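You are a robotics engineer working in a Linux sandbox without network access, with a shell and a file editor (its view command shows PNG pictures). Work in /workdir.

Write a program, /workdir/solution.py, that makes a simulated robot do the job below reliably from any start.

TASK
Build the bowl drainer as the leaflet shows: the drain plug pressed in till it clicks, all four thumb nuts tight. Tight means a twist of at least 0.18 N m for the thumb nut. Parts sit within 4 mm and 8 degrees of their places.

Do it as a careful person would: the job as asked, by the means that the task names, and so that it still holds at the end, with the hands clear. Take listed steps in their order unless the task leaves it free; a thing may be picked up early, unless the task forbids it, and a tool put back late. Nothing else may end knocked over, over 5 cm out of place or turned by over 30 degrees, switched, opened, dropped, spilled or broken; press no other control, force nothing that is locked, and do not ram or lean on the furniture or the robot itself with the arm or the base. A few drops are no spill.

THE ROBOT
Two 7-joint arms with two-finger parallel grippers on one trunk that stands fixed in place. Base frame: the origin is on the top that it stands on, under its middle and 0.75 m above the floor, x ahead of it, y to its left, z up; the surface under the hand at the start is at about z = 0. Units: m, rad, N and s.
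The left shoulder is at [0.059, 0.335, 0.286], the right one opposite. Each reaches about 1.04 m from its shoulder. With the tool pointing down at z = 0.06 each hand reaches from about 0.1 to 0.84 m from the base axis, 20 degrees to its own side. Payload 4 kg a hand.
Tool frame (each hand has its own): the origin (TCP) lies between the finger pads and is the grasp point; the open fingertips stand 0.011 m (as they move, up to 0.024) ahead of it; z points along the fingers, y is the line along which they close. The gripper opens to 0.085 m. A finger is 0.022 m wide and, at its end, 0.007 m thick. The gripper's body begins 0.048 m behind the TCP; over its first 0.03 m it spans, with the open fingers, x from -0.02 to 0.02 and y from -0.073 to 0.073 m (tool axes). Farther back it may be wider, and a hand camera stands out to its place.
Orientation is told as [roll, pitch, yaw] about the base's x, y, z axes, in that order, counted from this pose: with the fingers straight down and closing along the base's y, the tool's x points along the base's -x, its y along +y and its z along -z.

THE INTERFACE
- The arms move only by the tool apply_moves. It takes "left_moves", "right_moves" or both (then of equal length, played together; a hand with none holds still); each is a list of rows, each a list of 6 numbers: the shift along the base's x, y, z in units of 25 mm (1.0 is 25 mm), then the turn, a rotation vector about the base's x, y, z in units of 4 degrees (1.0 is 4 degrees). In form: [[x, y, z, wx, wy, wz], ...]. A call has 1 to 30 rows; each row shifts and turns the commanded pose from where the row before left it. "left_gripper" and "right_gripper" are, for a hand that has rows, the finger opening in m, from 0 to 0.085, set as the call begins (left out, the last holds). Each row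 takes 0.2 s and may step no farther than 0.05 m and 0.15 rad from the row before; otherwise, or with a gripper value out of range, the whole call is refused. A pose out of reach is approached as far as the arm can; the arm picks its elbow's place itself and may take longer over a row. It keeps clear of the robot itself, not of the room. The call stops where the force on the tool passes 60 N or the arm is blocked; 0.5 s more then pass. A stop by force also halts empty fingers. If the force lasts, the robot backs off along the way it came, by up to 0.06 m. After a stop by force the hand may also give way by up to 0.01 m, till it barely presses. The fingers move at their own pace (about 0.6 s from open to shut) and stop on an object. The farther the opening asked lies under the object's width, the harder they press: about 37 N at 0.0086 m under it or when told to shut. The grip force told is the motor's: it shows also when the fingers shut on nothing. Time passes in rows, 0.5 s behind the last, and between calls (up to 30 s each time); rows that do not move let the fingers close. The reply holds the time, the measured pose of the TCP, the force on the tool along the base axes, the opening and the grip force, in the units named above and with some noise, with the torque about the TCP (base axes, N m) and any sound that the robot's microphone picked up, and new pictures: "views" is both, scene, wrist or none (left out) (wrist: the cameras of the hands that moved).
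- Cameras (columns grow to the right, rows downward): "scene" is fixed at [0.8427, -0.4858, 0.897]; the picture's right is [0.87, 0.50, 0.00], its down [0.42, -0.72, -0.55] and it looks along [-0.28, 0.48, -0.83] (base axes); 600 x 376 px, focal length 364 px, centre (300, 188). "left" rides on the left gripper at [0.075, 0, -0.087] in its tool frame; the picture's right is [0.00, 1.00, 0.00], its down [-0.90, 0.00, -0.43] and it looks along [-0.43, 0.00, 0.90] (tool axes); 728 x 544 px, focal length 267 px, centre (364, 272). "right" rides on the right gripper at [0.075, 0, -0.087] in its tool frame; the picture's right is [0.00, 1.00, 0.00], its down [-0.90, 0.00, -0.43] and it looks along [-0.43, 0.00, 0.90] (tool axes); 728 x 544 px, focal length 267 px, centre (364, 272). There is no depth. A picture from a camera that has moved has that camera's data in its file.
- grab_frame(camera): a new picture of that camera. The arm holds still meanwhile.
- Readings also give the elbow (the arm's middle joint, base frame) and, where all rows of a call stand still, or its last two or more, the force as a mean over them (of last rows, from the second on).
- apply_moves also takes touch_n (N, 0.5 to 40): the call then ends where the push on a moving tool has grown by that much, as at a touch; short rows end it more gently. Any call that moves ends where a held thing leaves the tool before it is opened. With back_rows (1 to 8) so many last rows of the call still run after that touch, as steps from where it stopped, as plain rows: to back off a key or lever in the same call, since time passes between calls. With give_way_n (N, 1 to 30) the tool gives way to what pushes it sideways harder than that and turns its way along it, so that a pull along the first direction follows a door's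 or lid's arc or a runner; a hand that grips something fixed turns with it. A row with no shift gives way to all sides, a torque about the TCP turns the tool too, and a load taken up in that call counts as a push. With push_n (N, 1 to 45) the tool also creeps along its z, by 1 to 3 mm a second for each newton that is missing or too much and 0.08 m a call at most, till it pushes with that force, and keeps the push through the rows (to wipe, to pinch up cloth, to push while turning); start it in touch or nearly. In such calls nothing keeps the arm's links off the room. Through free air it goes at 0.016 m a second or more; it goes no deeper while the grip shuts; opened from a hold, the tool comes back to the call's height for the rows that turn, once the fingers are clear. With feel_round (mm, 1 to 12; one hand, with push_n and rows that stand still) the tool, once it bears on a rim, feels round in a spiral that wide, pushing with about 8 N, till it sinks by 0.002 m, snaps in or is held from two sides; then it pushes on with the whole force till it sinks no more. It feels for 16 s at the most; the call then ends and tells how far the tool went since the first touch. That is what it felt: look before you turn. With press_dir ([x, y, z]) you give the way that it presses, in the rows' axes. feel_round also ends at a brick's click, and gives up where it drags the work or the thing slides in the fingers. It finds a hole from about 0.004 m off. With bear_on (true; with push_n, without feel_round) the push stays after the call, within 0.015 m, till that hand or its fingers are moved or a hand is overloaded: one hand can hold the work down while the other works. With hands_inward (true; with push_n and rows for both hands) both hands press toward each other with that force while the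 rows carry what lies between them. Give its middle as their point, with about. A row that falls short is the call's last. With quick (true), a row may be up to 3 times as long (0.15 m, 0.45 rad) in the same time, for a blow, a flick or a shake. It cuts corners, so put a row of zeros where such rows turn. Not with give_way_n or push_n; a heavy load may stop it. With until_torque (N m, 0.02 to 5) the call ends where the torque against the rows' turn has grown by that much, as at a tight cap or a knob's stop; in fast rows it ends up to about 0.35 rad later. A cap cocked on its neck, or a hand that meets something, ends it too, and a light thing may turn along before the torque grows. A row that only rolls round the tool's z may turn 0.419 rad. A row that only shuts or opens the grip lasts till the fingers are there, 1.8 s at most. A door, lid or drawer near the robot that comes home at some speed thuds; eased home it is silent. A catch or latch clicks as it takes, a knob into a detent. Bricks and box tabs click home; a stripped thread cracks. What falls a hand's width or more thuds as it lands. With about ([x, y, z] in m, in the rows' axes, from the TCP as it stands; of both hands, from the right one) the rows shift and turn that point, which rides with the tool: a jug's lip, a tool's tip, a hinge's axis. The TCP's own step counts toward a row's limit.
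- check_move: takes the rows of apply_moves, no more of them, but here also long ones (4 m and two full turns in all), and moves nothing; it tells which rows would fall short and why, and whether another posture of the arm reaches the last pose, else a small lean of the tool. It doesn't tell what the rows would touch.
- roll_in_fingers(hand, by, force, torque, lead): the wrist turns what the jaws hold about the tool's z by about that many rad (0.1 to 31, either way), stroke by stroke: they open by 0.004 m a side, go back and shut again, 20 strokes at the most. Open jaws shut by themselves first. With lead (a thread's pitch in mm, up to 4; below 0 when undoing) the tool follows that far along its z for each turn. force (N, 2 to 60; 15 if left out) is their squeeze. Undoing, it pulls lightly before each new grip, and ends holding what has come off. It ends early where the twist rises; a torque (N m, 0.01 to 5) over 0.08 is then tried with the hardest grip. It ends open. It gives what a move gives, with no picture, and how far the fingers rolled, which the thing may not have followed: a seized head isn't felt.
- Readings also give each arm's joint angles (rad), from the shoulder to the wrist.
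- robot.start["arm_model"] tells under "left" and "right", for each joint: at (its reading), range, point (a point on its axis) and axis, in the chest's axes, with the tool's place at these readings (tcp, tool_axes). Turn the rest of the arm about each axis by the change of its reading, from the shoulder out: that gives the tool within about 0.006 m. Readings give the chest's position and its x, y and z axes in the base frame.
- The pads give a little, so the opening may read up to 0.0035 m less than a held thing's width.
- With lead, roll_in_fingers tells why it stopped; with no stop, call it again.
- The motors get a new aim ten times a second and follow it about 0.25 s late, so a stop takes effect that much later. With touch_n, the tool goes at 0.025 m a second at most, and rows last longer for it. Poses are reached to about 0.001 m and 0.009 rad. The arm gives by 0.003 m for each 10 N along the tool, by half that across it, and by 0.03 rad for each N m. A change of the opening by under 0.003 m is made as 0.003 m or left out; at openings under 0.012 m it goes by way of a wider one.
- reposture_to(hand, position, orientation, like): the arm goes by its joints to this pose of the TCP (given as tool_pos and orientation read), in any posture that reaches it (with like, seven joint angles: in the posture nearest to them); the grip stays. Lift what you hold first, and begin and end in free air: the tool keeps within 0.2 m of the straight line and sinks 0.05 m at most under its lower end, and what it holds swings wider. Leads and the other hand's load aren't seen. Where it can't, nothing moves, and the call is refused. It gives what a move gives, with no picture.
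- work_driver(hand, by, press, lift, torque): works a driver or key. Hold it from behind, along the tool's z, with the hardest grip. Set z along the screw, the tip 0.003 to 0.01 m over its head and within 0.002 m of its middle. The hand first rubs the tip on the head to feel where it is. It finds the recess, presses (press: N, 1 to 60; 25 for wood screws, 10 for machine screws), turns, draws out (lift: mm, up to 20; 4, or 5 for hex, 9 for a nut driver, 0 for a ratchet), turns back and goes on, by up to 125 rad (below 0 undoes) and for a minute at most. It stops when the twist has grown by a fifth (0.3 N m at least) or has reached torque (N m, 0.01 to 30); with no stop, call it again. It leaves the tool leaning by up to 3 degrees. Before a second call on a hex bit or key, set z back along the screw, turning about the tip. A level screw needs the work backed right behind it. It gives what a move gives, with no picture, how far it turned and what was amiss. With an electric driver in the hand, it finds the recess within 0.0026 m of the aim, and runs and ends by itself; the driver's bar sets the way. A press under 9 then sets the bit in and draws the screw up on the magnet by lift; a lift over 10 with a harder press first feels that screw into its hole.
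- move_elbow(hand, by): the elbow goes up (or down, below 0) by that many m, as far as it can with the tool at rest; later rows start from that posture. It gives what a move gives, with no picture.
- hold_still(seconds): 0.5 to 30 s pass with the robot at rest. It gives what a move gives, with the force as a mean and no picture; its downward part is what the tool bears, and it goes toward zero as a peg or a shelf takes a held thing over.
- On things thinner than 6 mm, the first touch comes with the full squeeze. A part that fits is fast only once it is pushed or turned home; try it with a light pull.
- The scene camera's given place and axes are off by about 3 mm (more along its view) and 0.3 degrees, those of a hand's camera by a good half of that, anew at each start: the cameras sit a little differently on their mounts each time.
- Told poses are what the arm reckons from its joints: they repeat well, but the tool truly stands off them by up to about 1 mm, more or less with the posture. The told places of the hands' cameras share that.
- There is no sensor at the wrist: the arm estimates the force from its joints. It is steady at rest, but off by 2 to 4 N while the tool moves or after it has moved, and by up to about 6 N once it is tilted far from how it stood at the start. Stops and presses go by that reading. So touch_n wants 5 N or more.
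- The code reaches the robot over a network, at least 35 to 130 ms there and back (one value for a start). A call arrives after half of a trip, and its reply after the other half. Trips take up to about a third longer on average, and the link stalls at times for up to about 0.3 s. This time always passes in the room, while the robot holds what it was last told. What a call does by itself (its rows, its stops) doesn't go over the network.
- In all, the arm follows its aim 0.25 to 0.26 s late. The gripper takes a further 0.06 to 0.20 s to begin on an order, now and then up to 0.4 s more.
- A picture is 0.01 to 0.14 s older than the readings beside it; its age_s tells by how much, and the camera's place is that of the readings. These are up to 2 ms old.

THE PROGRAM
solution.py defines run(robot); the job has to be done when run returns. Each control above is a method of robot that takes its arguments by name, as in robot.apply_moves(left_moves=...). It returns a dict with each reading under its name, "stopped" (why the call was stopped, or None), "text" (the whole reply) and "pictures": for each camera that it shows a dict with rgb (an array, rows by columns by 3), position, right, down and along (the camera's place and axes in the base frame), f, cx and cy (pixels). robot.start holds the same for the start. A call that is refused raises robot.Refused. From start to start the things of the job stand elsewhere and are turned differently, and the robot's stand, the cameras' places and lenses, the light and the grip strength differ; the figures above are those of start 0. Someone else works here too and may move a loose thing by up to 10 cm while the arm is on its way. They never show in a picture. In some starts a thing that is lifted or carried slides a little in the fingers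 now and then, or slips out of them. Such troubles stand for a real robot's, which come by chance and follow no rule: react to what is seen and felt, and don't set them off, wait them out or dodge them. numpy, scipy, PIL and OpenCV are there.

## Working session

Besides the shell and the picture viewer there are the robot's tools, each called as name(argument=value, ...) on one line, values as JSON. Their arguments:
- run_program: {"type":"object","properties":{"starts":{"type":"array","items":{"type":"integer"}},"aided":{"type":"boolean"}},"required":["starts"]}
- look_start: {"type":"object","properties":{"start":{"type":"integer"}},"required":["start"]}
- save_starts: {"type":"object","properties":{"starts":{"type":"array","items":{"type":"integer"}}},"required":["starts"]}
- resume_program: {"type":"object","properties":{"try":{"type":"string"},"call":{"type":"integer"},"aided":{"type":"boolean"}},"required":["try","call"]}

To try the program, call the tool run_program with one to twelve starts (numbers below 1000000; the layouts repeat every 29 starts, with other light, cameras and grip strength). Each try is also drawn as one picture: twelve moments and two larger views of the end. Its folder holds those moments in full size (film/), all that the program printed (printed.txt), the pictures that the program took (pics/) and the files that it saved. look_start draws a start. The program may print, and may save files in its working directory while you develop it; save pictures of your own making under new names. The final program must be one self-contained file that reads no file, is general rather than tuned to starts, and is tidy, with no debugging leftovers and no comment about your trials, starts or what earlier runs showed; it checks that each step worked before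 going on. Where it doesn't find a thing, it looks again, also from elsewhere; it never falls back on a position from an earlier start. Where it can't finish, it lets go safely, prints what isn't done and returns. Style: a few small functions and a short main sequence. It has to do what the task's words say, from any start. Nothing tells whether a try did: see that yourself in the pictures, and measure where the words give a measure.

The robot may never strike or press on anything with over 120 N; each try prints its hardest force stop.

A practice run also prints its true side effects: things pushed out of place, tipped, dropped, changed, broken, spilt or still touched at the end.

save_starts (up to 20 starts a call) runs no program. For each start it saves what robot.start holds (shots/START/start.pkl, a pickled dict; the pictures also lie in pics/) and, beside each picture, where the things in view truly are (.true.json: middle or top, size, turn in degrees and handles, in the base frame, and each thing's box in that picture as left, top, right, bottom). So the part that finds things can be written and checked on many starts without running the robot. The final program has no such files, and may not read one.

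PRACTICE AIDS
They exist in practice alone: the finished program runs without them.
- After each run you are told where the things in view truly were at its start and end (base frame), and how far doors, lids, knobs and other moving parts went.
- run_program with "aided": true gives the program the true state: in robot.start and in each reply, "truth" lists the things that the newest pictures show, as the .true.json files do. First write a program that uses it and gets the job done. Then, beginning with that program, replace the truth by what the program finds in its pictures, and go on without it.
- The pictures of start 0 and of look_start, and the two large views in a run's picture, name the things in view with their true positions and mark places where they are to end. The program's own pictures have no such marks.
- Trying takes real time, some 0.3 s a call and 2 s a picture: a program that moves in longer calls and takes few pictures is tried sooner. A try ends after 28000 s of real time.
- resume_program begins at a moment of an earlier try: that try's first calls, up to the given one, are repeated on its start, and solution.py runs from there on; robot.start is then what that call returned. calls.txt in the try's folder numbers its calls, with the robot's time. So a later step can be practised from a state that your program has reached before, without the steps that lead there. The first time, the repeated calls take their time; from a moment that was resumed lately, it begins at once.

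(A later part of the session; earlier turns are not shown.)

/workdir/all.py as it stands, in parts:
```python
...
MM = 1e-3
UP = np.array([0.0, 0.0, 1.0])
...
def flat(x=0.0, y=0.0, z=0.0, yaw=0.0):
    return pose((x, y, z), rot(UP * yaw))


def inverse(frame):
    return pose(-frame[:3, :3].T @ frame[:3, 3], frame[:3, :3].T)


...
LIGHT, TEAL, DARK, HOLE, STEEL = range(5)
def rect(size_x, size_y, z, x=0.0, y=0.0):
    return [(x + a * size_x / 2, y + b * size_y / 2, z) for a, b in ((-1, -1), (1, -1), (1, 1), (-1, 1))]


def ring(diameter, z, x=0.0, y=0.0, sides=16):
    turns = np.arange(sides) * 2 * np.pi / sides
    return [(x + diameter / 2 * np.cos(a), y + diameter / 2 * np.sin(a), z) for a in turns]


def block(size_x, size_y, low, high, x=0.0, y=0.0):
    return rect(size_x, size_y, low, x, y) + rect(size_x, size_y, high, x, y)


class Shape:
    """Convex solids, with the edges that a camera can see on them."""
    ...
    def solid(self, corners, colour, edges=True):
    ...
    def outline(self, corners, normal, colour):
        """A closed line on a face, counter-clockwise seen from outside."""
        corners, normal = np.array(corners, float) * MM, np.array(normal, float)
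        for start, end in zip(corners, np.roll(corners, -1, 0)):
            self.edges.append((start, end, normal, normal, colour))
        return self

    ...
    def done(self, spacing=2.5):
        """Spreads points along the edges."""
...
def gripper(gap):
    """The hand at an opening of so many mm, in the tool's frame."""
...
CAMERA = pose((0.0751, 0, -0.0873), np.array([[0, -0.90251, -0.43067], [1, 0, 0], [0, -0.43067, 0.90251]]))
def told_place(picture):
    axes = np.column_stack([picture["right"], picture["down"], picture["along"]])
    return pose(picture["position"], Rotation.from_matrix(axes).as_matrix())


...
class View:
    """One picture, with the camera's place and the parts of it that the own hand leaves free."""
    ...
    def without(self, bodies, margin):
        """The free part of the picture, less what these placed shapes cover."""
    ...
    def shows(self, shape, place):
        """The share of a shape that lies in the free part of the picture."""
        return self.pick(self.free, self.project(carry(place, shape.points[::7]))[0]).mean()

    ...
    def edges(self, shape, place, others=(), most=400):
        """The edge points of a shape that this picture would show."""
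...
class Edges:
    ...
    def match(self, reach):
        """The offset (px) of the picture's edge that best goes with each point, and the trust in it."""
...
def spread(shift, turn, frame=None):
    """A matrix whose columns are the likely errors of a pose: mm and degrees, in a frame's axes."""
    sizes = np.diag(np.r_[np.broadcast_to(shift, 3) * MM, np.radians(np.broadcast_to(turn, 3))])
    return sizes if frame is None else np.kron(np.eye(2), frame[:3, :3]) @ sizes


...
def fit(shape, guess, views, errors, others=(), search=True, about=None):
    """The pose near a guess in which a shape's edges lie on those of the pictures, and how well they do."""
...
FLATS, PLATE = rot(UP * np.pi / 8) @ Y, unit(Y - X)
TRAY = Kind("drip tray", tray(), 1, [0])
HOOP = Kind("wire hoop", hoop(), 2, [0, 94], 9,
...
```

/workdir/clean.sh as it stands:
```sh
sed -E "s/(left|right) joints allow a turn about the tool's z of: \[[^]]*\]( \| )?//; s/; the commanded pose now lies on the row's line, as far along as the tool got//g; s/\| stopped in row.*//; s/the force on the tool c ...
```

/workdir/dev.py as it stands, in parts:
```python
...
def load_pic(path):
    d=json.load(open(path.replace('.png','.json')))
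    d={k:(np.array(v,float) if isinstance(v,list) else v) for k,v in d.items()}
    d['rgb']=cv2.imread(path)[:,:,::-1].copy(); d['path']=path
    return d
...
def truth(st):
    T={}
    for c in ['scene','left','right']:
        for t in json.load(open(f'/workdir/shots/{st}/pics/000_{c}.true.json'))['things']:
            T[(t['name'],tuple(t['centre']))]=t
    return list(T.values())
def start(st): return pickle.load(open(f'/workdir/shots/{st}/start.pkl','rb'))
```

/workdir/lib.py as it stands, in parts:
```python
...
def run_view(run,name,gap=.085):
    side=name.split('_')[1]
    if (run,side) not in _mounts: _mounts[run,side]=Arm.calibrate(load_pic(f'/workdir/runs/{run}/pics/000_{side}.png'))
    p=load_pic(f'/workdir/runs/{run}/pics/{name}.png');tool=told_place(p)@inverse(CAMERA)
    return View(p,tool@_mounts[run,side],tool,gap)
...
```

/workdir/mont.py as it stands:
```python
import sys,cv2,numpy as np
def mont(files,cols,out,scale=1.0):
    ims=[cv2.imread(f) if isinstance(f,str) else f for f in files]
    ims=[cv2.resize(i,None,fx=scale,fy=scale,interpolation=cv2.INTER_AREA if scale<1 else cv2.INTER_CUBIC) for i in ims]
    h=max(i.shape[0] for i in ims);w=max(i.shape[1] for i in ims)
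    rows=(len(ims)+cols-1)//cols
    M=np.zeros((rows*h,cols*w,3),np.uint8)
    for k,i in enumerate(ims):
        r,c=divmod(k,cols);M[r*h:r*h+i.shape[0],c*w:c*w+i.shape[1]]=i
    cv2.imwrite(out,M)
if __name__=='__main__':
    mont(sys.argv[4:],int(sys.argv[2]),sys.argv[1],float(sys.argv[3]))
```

View /workdir/v/a.png

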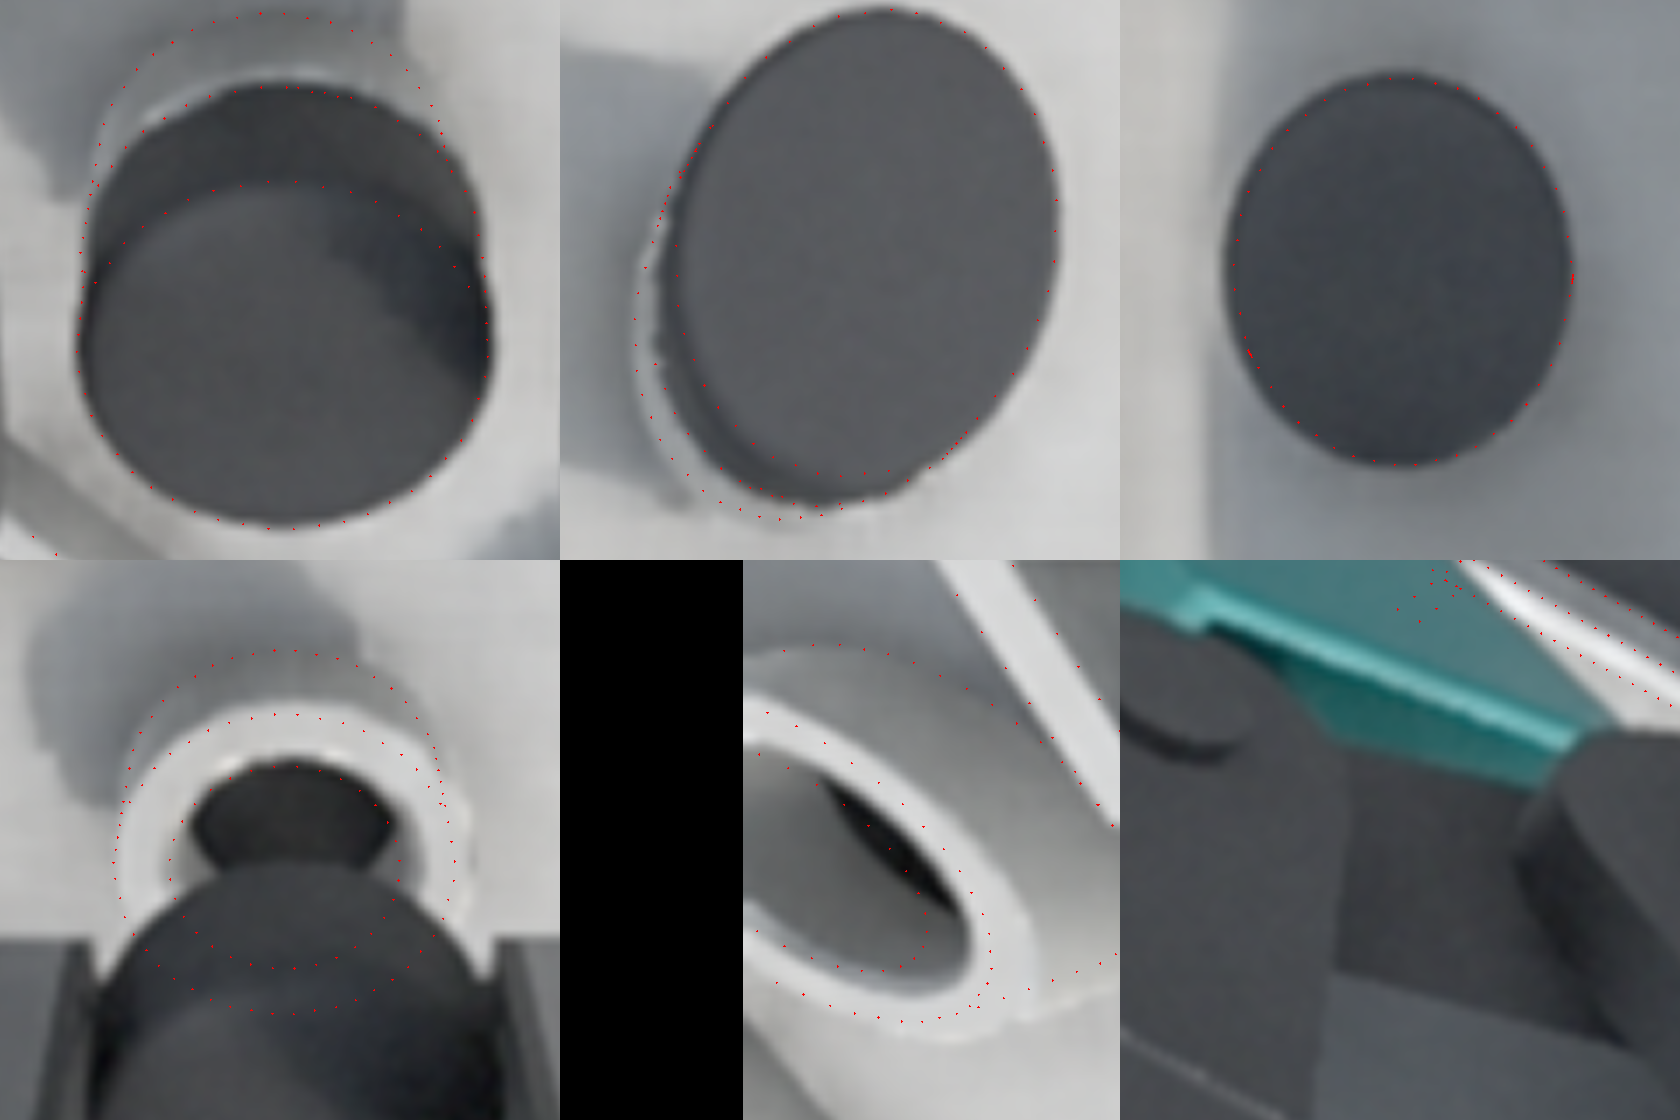

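```bash
cd /workdir; cat > t4.py <<'E'
from lib import *
D=dict(floor=6,rim=15.6,tx=320,ty=170,wall=4,sx0=-140,sx1=70,sy=64,so=24,si=13.2,sh=30,rib0=-87,ribd=52,ribw=6,ribl=28,ribh=15,ribt=4.5,fx=123,fy=35,fo=59,fi=52.6,fh=18,dx=123,dy=-46,do=29,di=19.5,dh=17)
def make(D):
    d=type('d',(),D);s=Shape()
    s.solid(block(d.tx-1,d.ty-1,0,d.floor),LIGHT,False)
    for k in(-1,1):
        s.solid(block(d.tx,d.wall,0,d.rim,0,k*(d.ty-d.wall)/2),LIGHT)
        s.solid(block(d.wall,d.ty-2*d.wall,0,d.rim,k*(d.tx-d.wall)/2,0),LIGHT)
        for x in(d.sx0,d.sx1):
            s.solid(block(d.so,d.so,d.floor,d.sh,x,k*d.sy),LIGHT).outline(rect(d.si,d.si,d.sh,x,k*d.sy),UP,HOLE)
        w=(d.fo-d.fi)/2
        s.solid(block(d.fo,w,d.floor,d.fh,d.fx,d.fy+k*(d.fo-w)/2),LIGHT).solid(block(w,d.fi,d.floor,d.fh,d.fx+k*(d.fo-w)/2,d.fy),LIGHT)
    for k in range(3): s.solid(rect(d.ribw,d.ribl,d.floor,d.rib0+k*d.ribd)+rect(d.ribt,d.ribl+d.ribt-d.ribw,d.ribh,d.rib0+k*d.ribd),LIGHT)
    s.solid(ring(d.do,d.floor,d.dx,d.dy)+ring(d.do,d.dh,d.dx,d.dy),LIGHT).outline(ring(d.di,d.dh,d.dx,d.dy),UP,HOLE)
    return s.done(1.5)
groups=[('006_start0',['009_right','010_right','012_right','017_left','018_left','027_left','033_left','040_left','046_left','053_left','059_left','065_left'],flat(.462,0,.006,np.radians(90)))]
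t=[t for t in truth(17) if t['name']=='drip tray'][0]
groups+=[('006_start17',['007_right','009_right','010_right','012_right','022_right','029_right','036_right','044_right','050_right','056_right','064_right'],flat(*t['centre'][:2],.006,np.radians(t['yaw'])))]
V=[]
sh=make(D)
for R,ns,T in groups:
    for n in ns:
        v=run_view(R,n,.085);v.free=View.without(v,[(gripper(14),v.tool),(gripper(28),v.tool),(gripper(50),v.tool)],2)
        if v.shows(sh,T)<.25: continue
        P,q=fit(sh,T,[v],spread((2,2,.5),(.15,.15,.5)));print(R,n,round(q,2),((P-T)[:3,3]/MM).round(1));V.append([v,P])
def score(sh,sel=None):
    s=0
    for v,P in V:
        e=v.edges(sh,P,(),5000);o,t=e.match(1.0);s+=(t*e.weight).sum()-0.35*e.weight.sum()
    return s
for rnd in range(2):
    for k in 'dh do di dx dy fh fo fi fx fy sh so si sx0 sx1 sy rim wall floor ribh ribl ribw ribt rib0 ribd'.split():
        c=[(score(make(dict(D,**{k:D[k]+d}))),d) for d in((-1.5,-.7,0,.7,1.5) if rnd==0 else(-.6,-.3,0,.3,.6))]
        D[k]=round(D[k]+max(c)[1],2);print(k,D[k],[round(a-c[2][0]) for a,_ in c])
    sh=make(D)
    for it in V: it[1]=fit(sh,it[1],[it[0]],spread((1,1,.5),(.15,.15,.5)),search=False)[0]
print(D)
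E
time python3 t4.py
```

```text
006_start0 009_right 0.71 [0.4 0.3 0. ]
006_start0 010_right 0.72 [0.8 0.2 0.6]
006_start0 012_right 0.75 [0.4 0.7 0.3]
006_start0 017_left 0.73 [-1.  -0.3 -0. ]
006_start0 027_left 0.66 [-1.2 -0.4 -0.4]
006_start0 033_left 0.65 [-0.8 -0.7 -0.2]
006_start0 040_left 0.64 [-1.1 -0.4 -0.4]
006_start0 046_left 0.68 [-0.9 -0.3 -0.1]
006_start0 053_left 0.58 [-0.9 -0.3 -0.2]
006_start0 059_left 0.64 [-0.7 -0.2 -0.1]
006_start0 065_left 0.54 [-0.5 -0.3 -0.4]
006_start17 007_right 0.84 [ 1.4 -0.4 -0.2]
006_start17 009_right 0.76 [ 1.2 -0.9  0.2]
006_start17 010_right 0.76 [ 1.  -0.4  0.4]
006_start17 012_right 0.74 [ 1.  -0.4 -0.1]
006_start17 022_right 0.66 [ 0.9 -0.5 -0.1]
006_start17 029_right 0.68 [ 1.5  0.1 -0.3]
006_start17 036_right 0.63 [ 1.4  0.  -0.3]
006_start17 044_right 0.67 [-0.2 -0.8 -0.1]
006_start17 050_right 0.58 [-0.1 -0.9 -0.1]
006_start17 056_right 0.63 [ 0.5 -0.8 -0.1]
dh 18.5 [-147, -96, 0, 83, 90]
do 29.7 [-183, -66, 0, 4, -45]
di 21.0 [-20, -10, 0, 11, 13]
dx 123 [-243, -41, 0, -172, -357]
dy -45.3 [-363, -217, 0, 180, 75]
fh 18 [-705, -217, 0, -393, -714]
fo 59 [-271, -43, 0, -118, -361]
fi 52.6 [-261, -68, 0, -65, -250]
fx 123 [-679, -203, 0, -290, -635]
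fy 35 [-752, -294, 0, -222, -691]
sh 30 [-1344, -528, 0, -589, -1309]
so 24 [-1334, -400, 0, -486, -1436]
si 13.2 [-543, -190, 0, -215, -745]
sx0 -140 [-898, -426, 0, -374, -881]
sx1 70 [-1029, -492, 0, -474, -994]
sy 64 [-1904, -957, 0, -909, -1851]
rim 15.6 [-903, -415, 0, -339, -813]
wall 4 [-668, -489, 0, -459, -743]
floor 6 [-585, -291, 0, -125, -528]
ribh 15 [-141, -34, 0, -55, -164]
ribl 28 [-64, -21, 0, -7, -44]
ribw 6 [-130, -40, 0, -32, -118]
ribt 4.5 [-118, -14, 0, -54, -165]
rib0 -87 [-554, -217, 0, -252, -623]
ribd 52 [-313, -138, 0, -227, -380]
dh 18.2 [-46, 11, 0, -69, -169]
do 30.0 [-73, -25, 0, 8, -6]
di 20.4 [11, 8, 0, -10, -19]
dx 122.7 [-62, 2, 0, -55, -151]
dy -45.0 [-226, -107, 0, 62, 41]
fh 18 [-196, -12, 0, -113, -305]
fo 58.7 [-23, 8, 0, -32, -97]
fi 52.6 [-39, -11, 0, -13, -50]
fx 123 [-184, -40, 0, -78, -230]
fy 35 [-245, -71, 0, -29, -145]
sh 30 [-462, -146, 0, -140, -439]
so 24 [-302, -79, 0, -104, -368]
si 13.2 [-147, -46, 0, -41, -160]
sx0 -140 [-352, -126, 0, -75, -286]
sx1 70 [-436, -162, 0, -91, -339]
sy 64 [-766, -225, 0, -242, -753]
rim 15.6 [-349, -120, 0, -59, -246]
wall 4 [-459, -193, 0, -126, -388]
floor 6.3 [-256, -109, 0, 23, -54]
ribh 15 [-25, -3, 0, -15, -45]
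ribl 28.3 [-20, -8, 0, 3, 0]
ribw 6.3 [-47, -17, 0, 5, -4]
ribt 4.2 [0, 7, 0, -21, -50]
rib0 -87 [-177, -49, 0, -67, -210]
ribd 52 [-107, -23, 0, -73, -193]
{'floor': 6.3, 'rim': 15.6, 'tx': 320, 'ty': 170, 'wall': 4, 'sx0': -140, 'sx1': 70, 'sy': 64, 'so': 24, 'si': 13.2, 'sh': 30, 'rib0': -87, 'ribd': 52, 'ribw': 6.3, 'ribl': 28.3, 'ribh': 15, 'ribt': 4.2, 'fx': 123, 'fy': 35, 'fo': 58.7, 'fi': 52.6, 'fh': 18, 'dx': 122.7, 'dy': -45.0, 'do': 30.0, 'di': 20.4, 'dh': 18.2}
real	2m3.266s
user	1m58.491s
sys	0m0.390s
```

```bash
cd /workdir; sed -n '/^#113 /,/^#145 /p' runs/006_start0/printed.txt | sed -E "s/(left|right) joints allow a turn about the tool's z of: \[[^]]*\]( \| )?//; s/; the commanded pose now lies on the row's line, as far along as the tool got//g; s/\| stopped in row.*//" | cut -c1-330; python3 - <<'E'
from lib import *
R='runs/006_start0/pics/%s_right.png'
mont([R%n for n in(146,151,152,159,165,166)],3,'v/a.png',.85)
E
```

```text
#113 t318.3 [0.0+2.3s] apply {'right_moves': 1, 'right_gripper': 0.0037}  
#114 t320.7 [0.1+4.7s] apply {'right_moves': 30} stopped in row 10 (right hand): the held thing left the tool; the commanded pose is now the measured one heard: thud 
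Trying again: the rack leg slipped out of the fingers
#115 t323.9 [0.1+10.7s] apply {'right_moves': 10, 'right_gripper': 0.085, 'views': 'wrist'}  
   find rack leg [(0.84, 0.64, [577, -338, 13], 90), (0.82, 0.52, [576, -368, 13], 90), (0.73, 0.4, [575, -389, 13], 90), (0.66, 0.35, [578, -310, 13], 90)]
   plan rack leg 1.16 right 
#116 t327.1 [0.6+4.3s] apply {'right_moves': 10, 'right_gripper': 0.085, 'views': 'wrist'}  
   relocate rack leg q0.62 d[ 0.2 -0.3  0.6] r[-0.2  0.   0.2] err [ 0.  -1.2  0.3] tilt 90/90
#117 t328.5 [0.1+1.3s] apply {'right_moves': 1, 'right_gripper': 0.03}  
#118 t330.2 [0.0+1.8s] apply {'right_moves': 6, 'touch_n': 9}  
#119 t331.2 [0.0+1.8s] apply {'right_moves': 1, 'right_gripper': 0.0037}  
#120 t337.8 [0.1+11.6s] apply {'right_moves': 30}  
#121 t338.8 [0.0+8.9s] apply {'right_moves': 2, 'views': 'wrist'}  
   load q0.54 d[ 5.   0.8 -6.8] r[-0.3  5.1  0.4] err [ 0.2 -2.1 -2.8] tilt 5/0
   load q0.44 d[  5.4   0.7 -13.1] r[-0.3 11.9  0.3] err [ 0.2  1.5 -0.8] tilt 12/0
   tray drip tray q0.56 d[ 0.1 -0.7 -0.4] r[-0.1  0.   0.2] err [ 0.2  0.7 -0.4] tilt 0/0
#122 t341.0 [0.2+4.3s] apply {'right_moves': 7, 'touch_n': 9, 'views': 'wrist'}  
   load q0.58 d[ 0.8  0.1 -2.4] r[-0.1  1.7  0.1] err [-0.  -2.5 -2.1] tilt 1/6
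   load q0.45 d[-1.5 -0.1 -5.1] r[-0.1  7.2 -0.2] err [-0.1  3.6  0.7] tilt 7/6
   tray drip tray q0.58 d[-0.2  0.4 -0.2] r[ 0.1 -0.  -0. ] err [ 0.   1.1 -0.6] tilt 0/0
#123 t342.0 [0.2+1.8s] apply {'right_moves': 1}  
#124 t343.8 [0.0+4.8s] apply {'right_moves': 11, 'touch_n': 7} stopped in row 6 (right hand): the force on the tool changed by as much as was asked stopped in row 6 (right hand): the force on the tool changed by as much as was asked
   lowered d[-0.   0.3 23.6] r[-0.2 -0.2 -0. ] F [ 3.   0.7 -0.3] gap 12.8
#125 t349.7 [0.0+20.8s] apply {'right_moves': 3, 'push_n': 15, 'feel_round': 4} stopped in row 3 (right hand): the arm was blocked (hand on something outside); the commanded pose is now the measured one the right tool went since the first touch: [0.0063, 0.01, -0.0174] | the right wrist leant on something, up to 69 N | hardest p
   felt d[ 6.7 10.2  5.8] r[ 3.4 -2.7  0.5] F [ 3.6  0.6 -0.9] gap 13.3
#126 t351.4 [0.0+6.2s] apply {'right_moves': 6, 'push_n': 20} stopped in row 6 (right hand): the arm was blocked (hand on something outside); the commanded pose is now the measured one the right wrist leant on something, up to 69 N | hardest press of base, trunk or arm so far: 69 N | stops so far: 2 
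   pressed d[15.4 15.9  8.4] r[ 5.  -5.3  0.8] F [ 3.6  0.5 -1.7] gap 13.3
#127 t352.6 [0.0+2.6s] apply {'right_moves': 3}  hardest press of base, trunk or arm so far: 69 N | stops so far: 2
#128 t354.4 [0.0+5.1s] apply {'right_moves': 6, 'views': 'wrist'}  hardest press of base, trunk or arm so far: 69 N | stops so far: 2
   load q0.46 d[ 1.4  0.1 -2.4] r[0.  1.7 0.2] err [-0.1 -2.8 -2.7] tilt 1/8
   load q0.40 d[-3.9 -0.1  0.1] r[0.1 4.5 0. ] err [-0.1  5.5  0.7] tilt 4/8
   tray drip tray q0.58 d[ 0.4 -1.4  0.1] r[ 0.  -0.  -0.1] err [ 0.4  0.6 -0.5] tilt 0/0
#129 t355.6 [0.2+2.3s] apply {'right_moves': 2}  hardest press of base, trunk or arm so far: 69 N | stops so far: 2
#130 t358.5 [0.0+9.9s] apply {'right_moves': 12, 'touch_n': 7}  the right wrist leant on something, up to 14 N | hardest press of base, trunk or arm so far: 69 N | stops so far: 2
   lowered d[1.3 1.8 3.6] r[ 0.6 -0.6  0.1] F [ 2.5  1.3 -0.9] gap 12.8
#131 t360.1 [0.0+7.1s] apply {'right_moves': 6, 'push_n': 20} stopped in row 6 (right hand): the arm was blocked (hand on something outside); the commanded pose is now the measured one the right wrist leant on something, up to 70 N | hardest press of base, trunk or arm so far: 69 N | stops so far: 3 
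   pressed d[7.9 7.7 5.1] r[ 1.8 -2.4  0.8] F [ 3.3  1.1 -0.9] gap 13.3
#132 t361.3 [0.0+3.7s] apply {'right_moves': 3}  hardest press of base, trunk or arm so far: 69 N | stops so far: 3
#133 t363.1 [0.0+5.3s] apply {'right_moves': 6, 'views': 'wrist'}  hardest press of base, trunk or arm so far: 69 N | stops so far: 3
   load q0.43 d[-2.3  0.   3.1] r[ 0.1 -2.   0.2] err [-0.2 -2.2 -1.8] tilt 3/10
   load q0.33 d[-2.  -0.3 -2. ] r[ 0.   4.  -0.4] err [-0.5  1.   0.2] tilt 3/10
   tray drip tray q0.57 d[ 0.4 -2.6 -0.2] r[-0.   0.  -0.3] err [-0.3  0.  -0.6] tilt 0/0
#134 t364.7 [0.2+4.8s] apply {'right_moves': 4, 'touch_n': 9, 'views': 'wrist'}  hardest press of base, trunk or arm so far: 69 N | stops so far: 3
   load q0.53 d[ 0.4 -0.3  0. ] r[ 0.1  0.1 -0.6] err [-0.5 -1.6 -2.7] tilt 1/8
   load q0.43 d[-1.9 -0.2 -2. ] r[-0.2  5.2 -0.5] err [-0.3  4.4  0.1] tilt 5/8
   tray drip tray q0.58 d[-0.1  0.3  0. ] r[ 0.  0. -0.] err [-0.4  0.3 -0.6] tilt 0/0
#135 t365.7 [0.2+2.2s] apply {'right_moves': 1}  hardest press of base, trunk or arm so far: 69 N | stops so far: 3
#136 t367.5 [0.0+4.9s] apply {'right_moves': 12, 'touch_n': 7} stopped in row 6 (right hand): the force on the tool changed by as much as was asked hardest press of base, trunk or arm so far: 69 N | stops so far: 3 
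   lowered d[-0.1  0.4 23.2] r[-0.1  0.1 -0.2] F [3.  2.1 1.3] gap 12.8
#137 t372.9 [0.0+19.5s] apply {'right_moves': 3, 'push_n': 15, 'feel_round': 4} stopped in row 3 (right hand): the arm was blocked (hand on something outside); the commanded pose is now the measured one the right tool went since the first touch: [0.0078, 0.0097, -0.019] | the right wrist leant on something, up to 70 N | hardest 
   felt d[ 7.8 10.   4.1] r[ 3.5 -2.1  0.3] F [ 4.   0.6 -0.4] gap 13.3
#138 t374.5 [0.0+5.2s] apply {'right_moves': 6, 'push_n': 20} stopped in row 6 (right hand): the arm was blocked (hand on something outside); the commanded pose is now the measured one the right wrist leant on something, up to 70 N | hardest press of base, trunk or arm so far: 69 N | stops so far: 5 
   pressed d[16.1 16.7  7.4] r[ 4.9 -4.7  0.7] F [2.9 1.7 1.7] gap 13.3
#139 t375.7 [0.0+3.1s] apply {'right_moves': 3}  the right wrist leant on something, up to 20 N | hardest press of base, trunk or arm so far: 69 N | stops so far: 5
Trying again: the rack leg does not go in
#140 t381.3 [0.1+10.0s] apply {'right_moves': 25, 'views': 'wrist'}  hardest press of base, trunk or arm so far: 69 N | stops so far: 5
   load q0.72 d[-0.9  0.9  0.2] r[-0.1 -0.4  0.8] err [ 0.7 -1.2  2.8] tilt 89/82
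   load q0.61 d[-6.6  1.   6.7] r[-0.5 -2.5  0.7] err [ 0.9  0.6 -2.9] tilt 87/82
#141 t383.6 [0.1+4.8s] apply {'right_moves': 8, 'touch_n': 6}  hardest press of base, trunk or arm so far: 69 N | stops so far: 5
#142 t385.0 [0.0+2.6s] apply {'right_moves': 1, 'right_gripper': 0.0253}  hardest press of base, trunk or arm so far: 69 N | stops so far: 5
#143 t386.1 [0.0+1.4s] apply {'right_moves': 3}  hardest press of base, trunk or arm so far: 69 N | stops so far: 5
   plan rack leg 1.81 right 
#144 t392.6 [0.3+14.9s] apply {'right_moves': 28, 'right_gripper': 0.085, 'views': 'wrist'}  hardest press of base, trunk or arm so far: 69 N | stops so far: 5
   relocate rack leg q0.66 d[ 1.1  1.2 -0.9] r[0.7 0.  0.6] err [ 0.8  0.3 -0.2] tilt 90/90
#145 t393.5 [0.1+1.4s] apply {'right_moves': 1, 'right_gripper': 0.03}  hardest press of base, trunk or arm so far: 69 N | stops so far: 5
```

View /workdir/v/a.png

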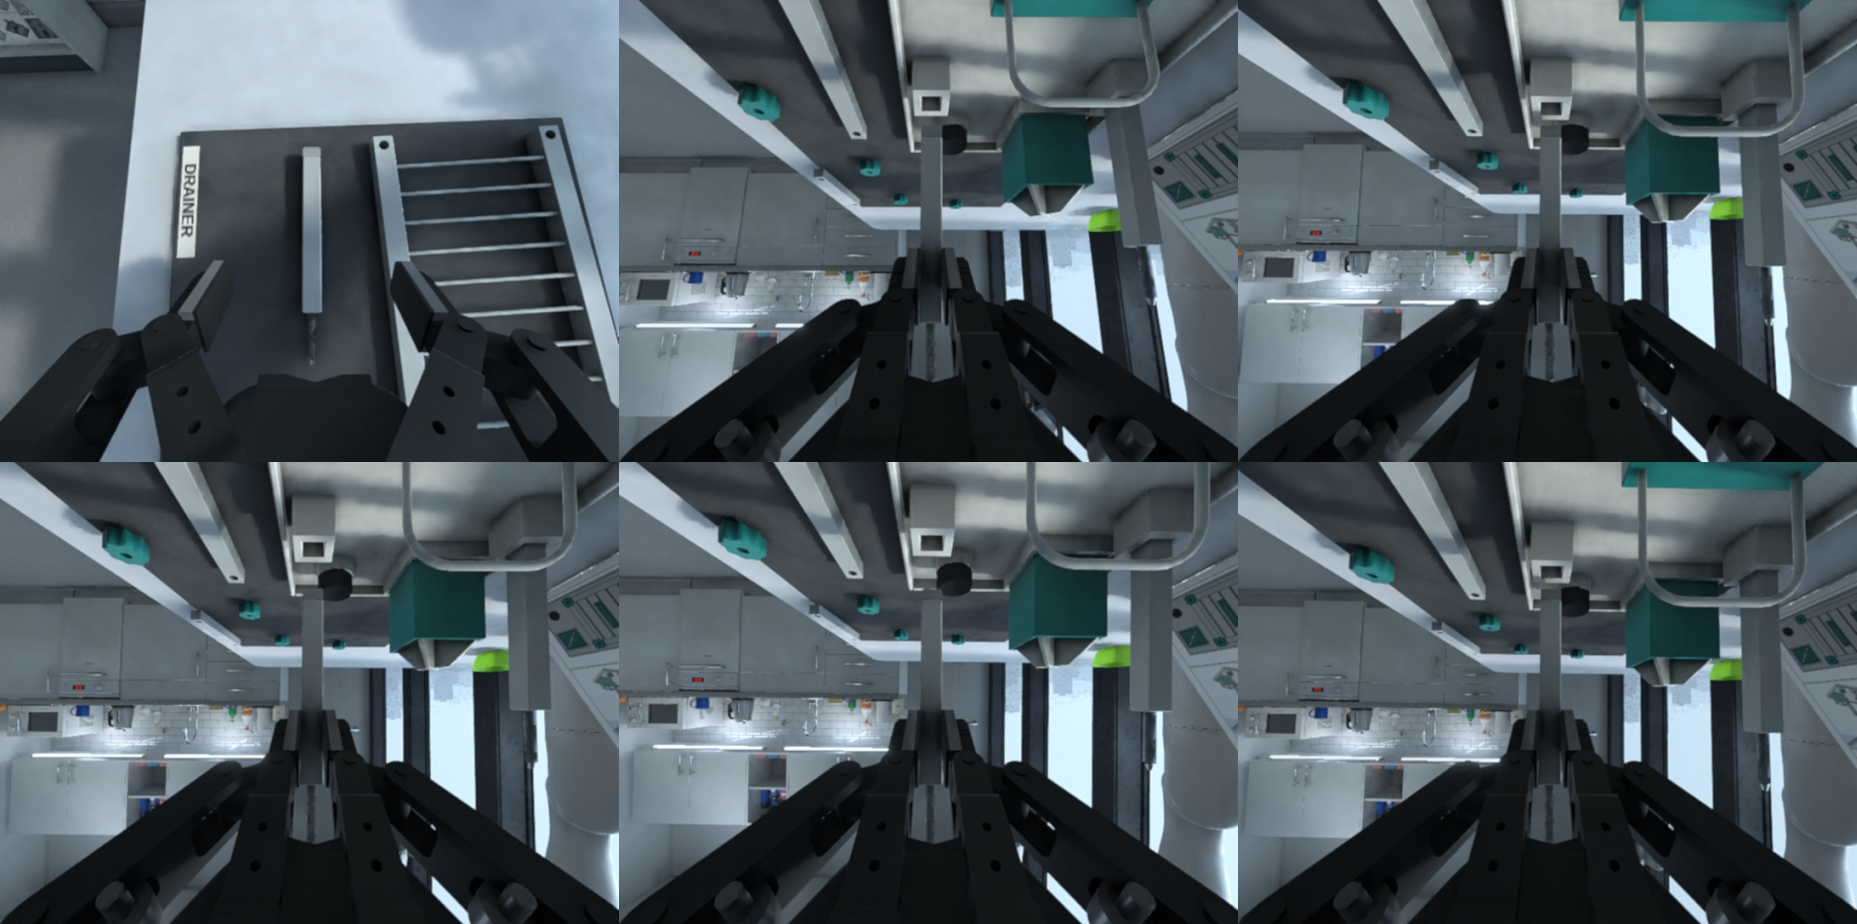

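```bash
cd /workdir; python3 - <<'E'
from lib import *
np.set_printoptions(precision=3,suppress=True)
for n in (132,138,151,152,159,166,177,189,190):
    p=load_pic('runs/006_start0/pics/%s_right.png'%n);tool=told_place(p)@inverse(CAMERA);print(n,tool[:3,3],'z',tool[:3,2],'x',tool[:3,0])
S=start(0);print(S['arm_model']['right']);print([ (k) for k in S])
E
ls runs/006_start0/film; sed -n '/===== rack leg/,/^#113 /p' runs/006_start0/printed.txt | sh clean.sh | cut -c1-200; sed -n '/^#145 /,/===== wire shelf/p' runs/006_start0/printed.txt | sh clean.sh | cut -c1-200
```

```text
132 [ 0.526 -0.157  0.153] z [ 0.004  0.815 -0.58 ] x [-0.006 -0.58  -0.815]
138 [ 0.526 -0.158  0.107] z [-0.002  0.823 -0.567] x [ 0.007 -0.567 -0.823]
151 [0.527 0.051 0.155] z [-0.002  0.819 -0.574] x [ 0.001 -0.574 -0.819]
152 [0.526 0.05  0.142] z [ 0.003  0.871 -0.492] x [ 0.006 -0.492 -0.871]
159 [0.527 0.05  0.152] z [ 0.004  0.885 -0.465] x [ 0.004 -0.465 -0.885]
166 [0.527 0.045 0.14 ] z [ 0.009  0.879 -0.476] x [ 0.012 -0.476 -0.879]
177 [ 0.579 -0.313  0.056] z [-0.022 -0.586 -0.81 ] x [ 0.029  0.809 -0.587]
189 [0.528 0.045 0.116] z [ 0.018  0.829 -0.559] x [-0.001  0.559  0.829]
190 [ 0.455 -0.309  0.059] z [-0.177 -0.007 -0.984] x [ 0.984  0.024 -0.177]
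{'at': [0.00087, 0.38834, -0.62937, 1.66016, 0.24504, 1.17199, 2.45219], 'range': [[-3.05433, 3.05433], [-2.19911, 2.19911], [-3.05433, 3.05433], [0.03491, 2.53073], [-3.05433, 3.05433], [-2.04204, 2.04204], [-3.05433, 3.05433]], 'point': [[0.06, -0.33, -0.1283], [0.06, -0.3354, 0.0], [0.1397, -0.3417, 0.1947], [0.2159, -0.3365, 0.3909], [0.3606, -0.209, 0.3115], [0.4358, -0.1467, 0.2705], [0.4358, -0.1465, 0.103]], 'axis': [[0.0, 0.0, 1.0], [-0.0009, 1.0, 0.0], [-0.3787, -0.0003, -0.9255], [-0.5455, 0.8079, 0.2229], [-0.7109, -0.5869, 0.3875], [-0.6369, 0.771, -0.0007], [-0.0011, 0.0, 1.0]], 'slides': [False, False, False, False, False, False, False], 'tcp': [0.436, -0.1465, -0.039], 'tool_axes': [[-1.0, -0.001, -0.0011], [-0.001, 1.0, 0.0], [0.0011, 0.0, -1.0]]}
['stopped', 'text', 'time_s', 'left_tool_pos', 'left_orientation', 'left_force', 'left_moment', 'left_finger_gap', 'left_finger_force', 'left_joint angles', 'left_elbow', 'right_tool_pos', 'right_orientation', 'right_force', 'right_moment', 'right_finger_gap', 'right_finger_force', 'right_joint angles', 'right_elbow', 'chest position', 'chest axes', 'pictures', 'arm_model']
00_0s.png
01_30s.png
02_89s.png
03_129s.png
04_167s.png
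05_209s.png
06_260s.png
07_324s.png
08_403s.png
09_605s.png
10_884s.png
11_1120s.png
===== rack leg real 570 call 75
   plan rack leg 1.01 left 
   relocate rack leg q0.72 d[-0.7 -1.1  0.2] r[-0.2  0.1  0.1] err [-0.5 -2.2 -0. ] tilt 90/90
#78 t232.3 [0.0+5.3s] {left: 10, touch_n: 9}  
   load q0.75 d[ 0.7 -0.7  0.7] r[ 0.2 -0.3 -0.3] err [-1.  -0.8 -2.5] tilt 1/0
   tray drip tray q0.78 d[-0.4  0.1  0.5] r[-0.2 -0.  -0.2] err [-0.5 -0.4  0.2] tilt 0/0
#83 t246.1 [0.0+10.8s] {left: 12, touch_n: 7}  
   lowered d[ 0.4 -0.5 -1. ] r[ 0.1  0.1 -0.2] F [-0.5 -1.5 -1.6] gap 12.8
#84 t247.8 [0.0+9.1s] {left: 6, push_n: 20}  
   pressed d[ 0.  -0.6 -1.5] r[-0.6 -0.2 -0.4] F [ 0.6  1.6 18.7] gap 12.8
   tray drip tray q0.66 d[ 0.4 -0.4 -0.1] r[-0.3  0.   0.2] err [-0.1 -0.7  0.1] tilt 0/0
   inspect rack leg q0.73 d[ 1.3 -0.8 -0.2] r[ 1.1 -0.4 -0.3] err [-0.4 -2.7 -1.9] tilt 1/0
   plan rack leg 1.11 left 
   relocate rack leg q0.72 d[-1.3 -0.9  0.5] r[-0.2 -0.1 -0.3] err [-0.6 -2.1  0.1] tilt 90/90
#90 t262.2 [0.0+1.5s] {left: 3, touch_n: 9}  
   load q0.68 d[0.1 0.3 0.6] r[-0.  -0.1  0.1] err [-0.1 -0.9 -2.2] tilt 1/1
   tray drip tray q0.74 d[ 0.2  0.8 -0.5] r[ 0.   0.  -0.3] err [ 0.   0.1 -0.4] tilt 0/0
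#95 t275.4 [0.0+6.9s] {left: 11, touch_n: 7}  
   lowered d[-0.1 -0.3 -1.4] r[-0.3  0.2 -0. ] F [ 1.2 -0.2  2.3] gap 12.8
#96 t277.2 [0.0+5.2s] {left: 6, push_n: 20}  
   pressed d[-0.3 -1.2 -1.9] r[-1.1 -0.2 -0.2] F [ 0.5  1.4 19.6] gap 12.8
   tray drip tray q0.77 d[-0.4  0.  -0.2] r[0. 0. 0.] err [-0.3  0.1 -0.6] tilt 0/0
   inspect rack leg q0.46 d[ 0.1 -0.  -1. ] r[ 0.1 -0.2  0. ] err [-0.9  0.5 -2.4] tilt 0/0
   plan rack leg 1.32 right 
   relocate rack leg q0.64 d[ 0.6 -0.1  0.3] r[-0.2 -0.1  0.2] err [ 0.5 -1.1  0.2] tilt 90/90
#102 t294.2 [0.0+1.9s] {right: 6, touch_n: 9}  
   load q0.60 d[1.2 0.2 0.1] r[0.  0.2 0. ] err [ 0.3 -0.6 -2. ] tilt 1/0
   tray drip tray q0.59 d[0.7 0.8 0.2] r[ 0.4 -0.   0.1] err [ 0.4  0.8 -0.4] tilt 0/0
#106 t304.7 [0.0+7.9s] {right: 12, touch_n: 7}  
   lowered d[-0.6 -0.8  0.6] r[-0.1 -0.1  0.1] F [ 4.2 -1.9  5.8] gap 12.8
#107 t306.5 [0.0+5.1s] {right: 6, push_n: 20}  
   pressed d[ 0.2 -0.2 -0. ] r[ 0.6 -0.1  0.3] F [ 1.2 -4.  19.1] gap 13.3
   tray drip tray q0.58 d[-0.3  0.6  0.4] r[ 0.1 -0.   0. ] err [0.1 1.4 0.1] tilt 0/0
   inspect rack leg q0.57 d[0.1 1.9 0.4] r[-0.9 -0.2  1. ] err [-0.3  3.2 -1.6] tilt 1/0
   plan rack leg 1.15 right 
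   relocate rack leg q0.64 d[0.7 0.2 0.3] r[-0.2  0.2  0.2] err [ 0.6 -1.2  0.2] tilt 90/90
#112 t317.1 [0.0+2.6s] {right: 6, touch_n: 9}  
#146 t395.0 [0.0+2.3s] {right: 5, touch_n: 9}  HARD: 69 N | st: 5
   load q0.76 d[-0.7  0.8 -0.4] r[-0.2 -0.2 -0.6] err [-0.4  0.2 -0.5] tilt 1/0
   tray drip tray q0.61 d[ 0.9 -0.5  0.1] r[-0.   0.  -0.5] err [-0.5  0.8 -0.4] tilt 0/0
#151 t406.7 [0.0+4.8s] {right: 12, touch_n: 7} stopped in row 6 (right hand): TOUCH HARD: 69 N | st: 5 
   lowered d[-0.   0.8 25.2] r[-0.1  0.2 -0. ] F [3.5 0.6 0. ] gap 12.8
#152 t411.4 [0.0+18.5s] {right: 3, push_n: 15, feel_round: 4} stopped in row 3 (right hand): it sank and bears again, or is held from two sides; the commanded pose is now the measured one the right to
   felt d[-1.  -1.4  1. ] r[ 0.2 -1.2  0.1] F [ 3.4 -0.2  0.9] gap 12.8
#153 t413.2 [0.0+7.1s] {right: 6, push_n: 20}  HARD: 69 N | st: 5
   pressed d[-0.4 -0.9  0.4] r[ 1.2 -1.4  0.2] F [ 2.3 -2.5 20.8] gap 13.3
   tray drip tray q0.63 d[ 0.3 -0.9  0.4] r[ 0.   0.1 -0.1] err [ 0.8  0.9 -0.1] tilt 0/0
   inspect rack leg q0.69 d[0.2 0.4 0.8] r[ 0.2 -0.4 -0.2] err [-0.2  0.6 -0.6] tilt 1/0
===== wire shelf real 1076 call 155
```

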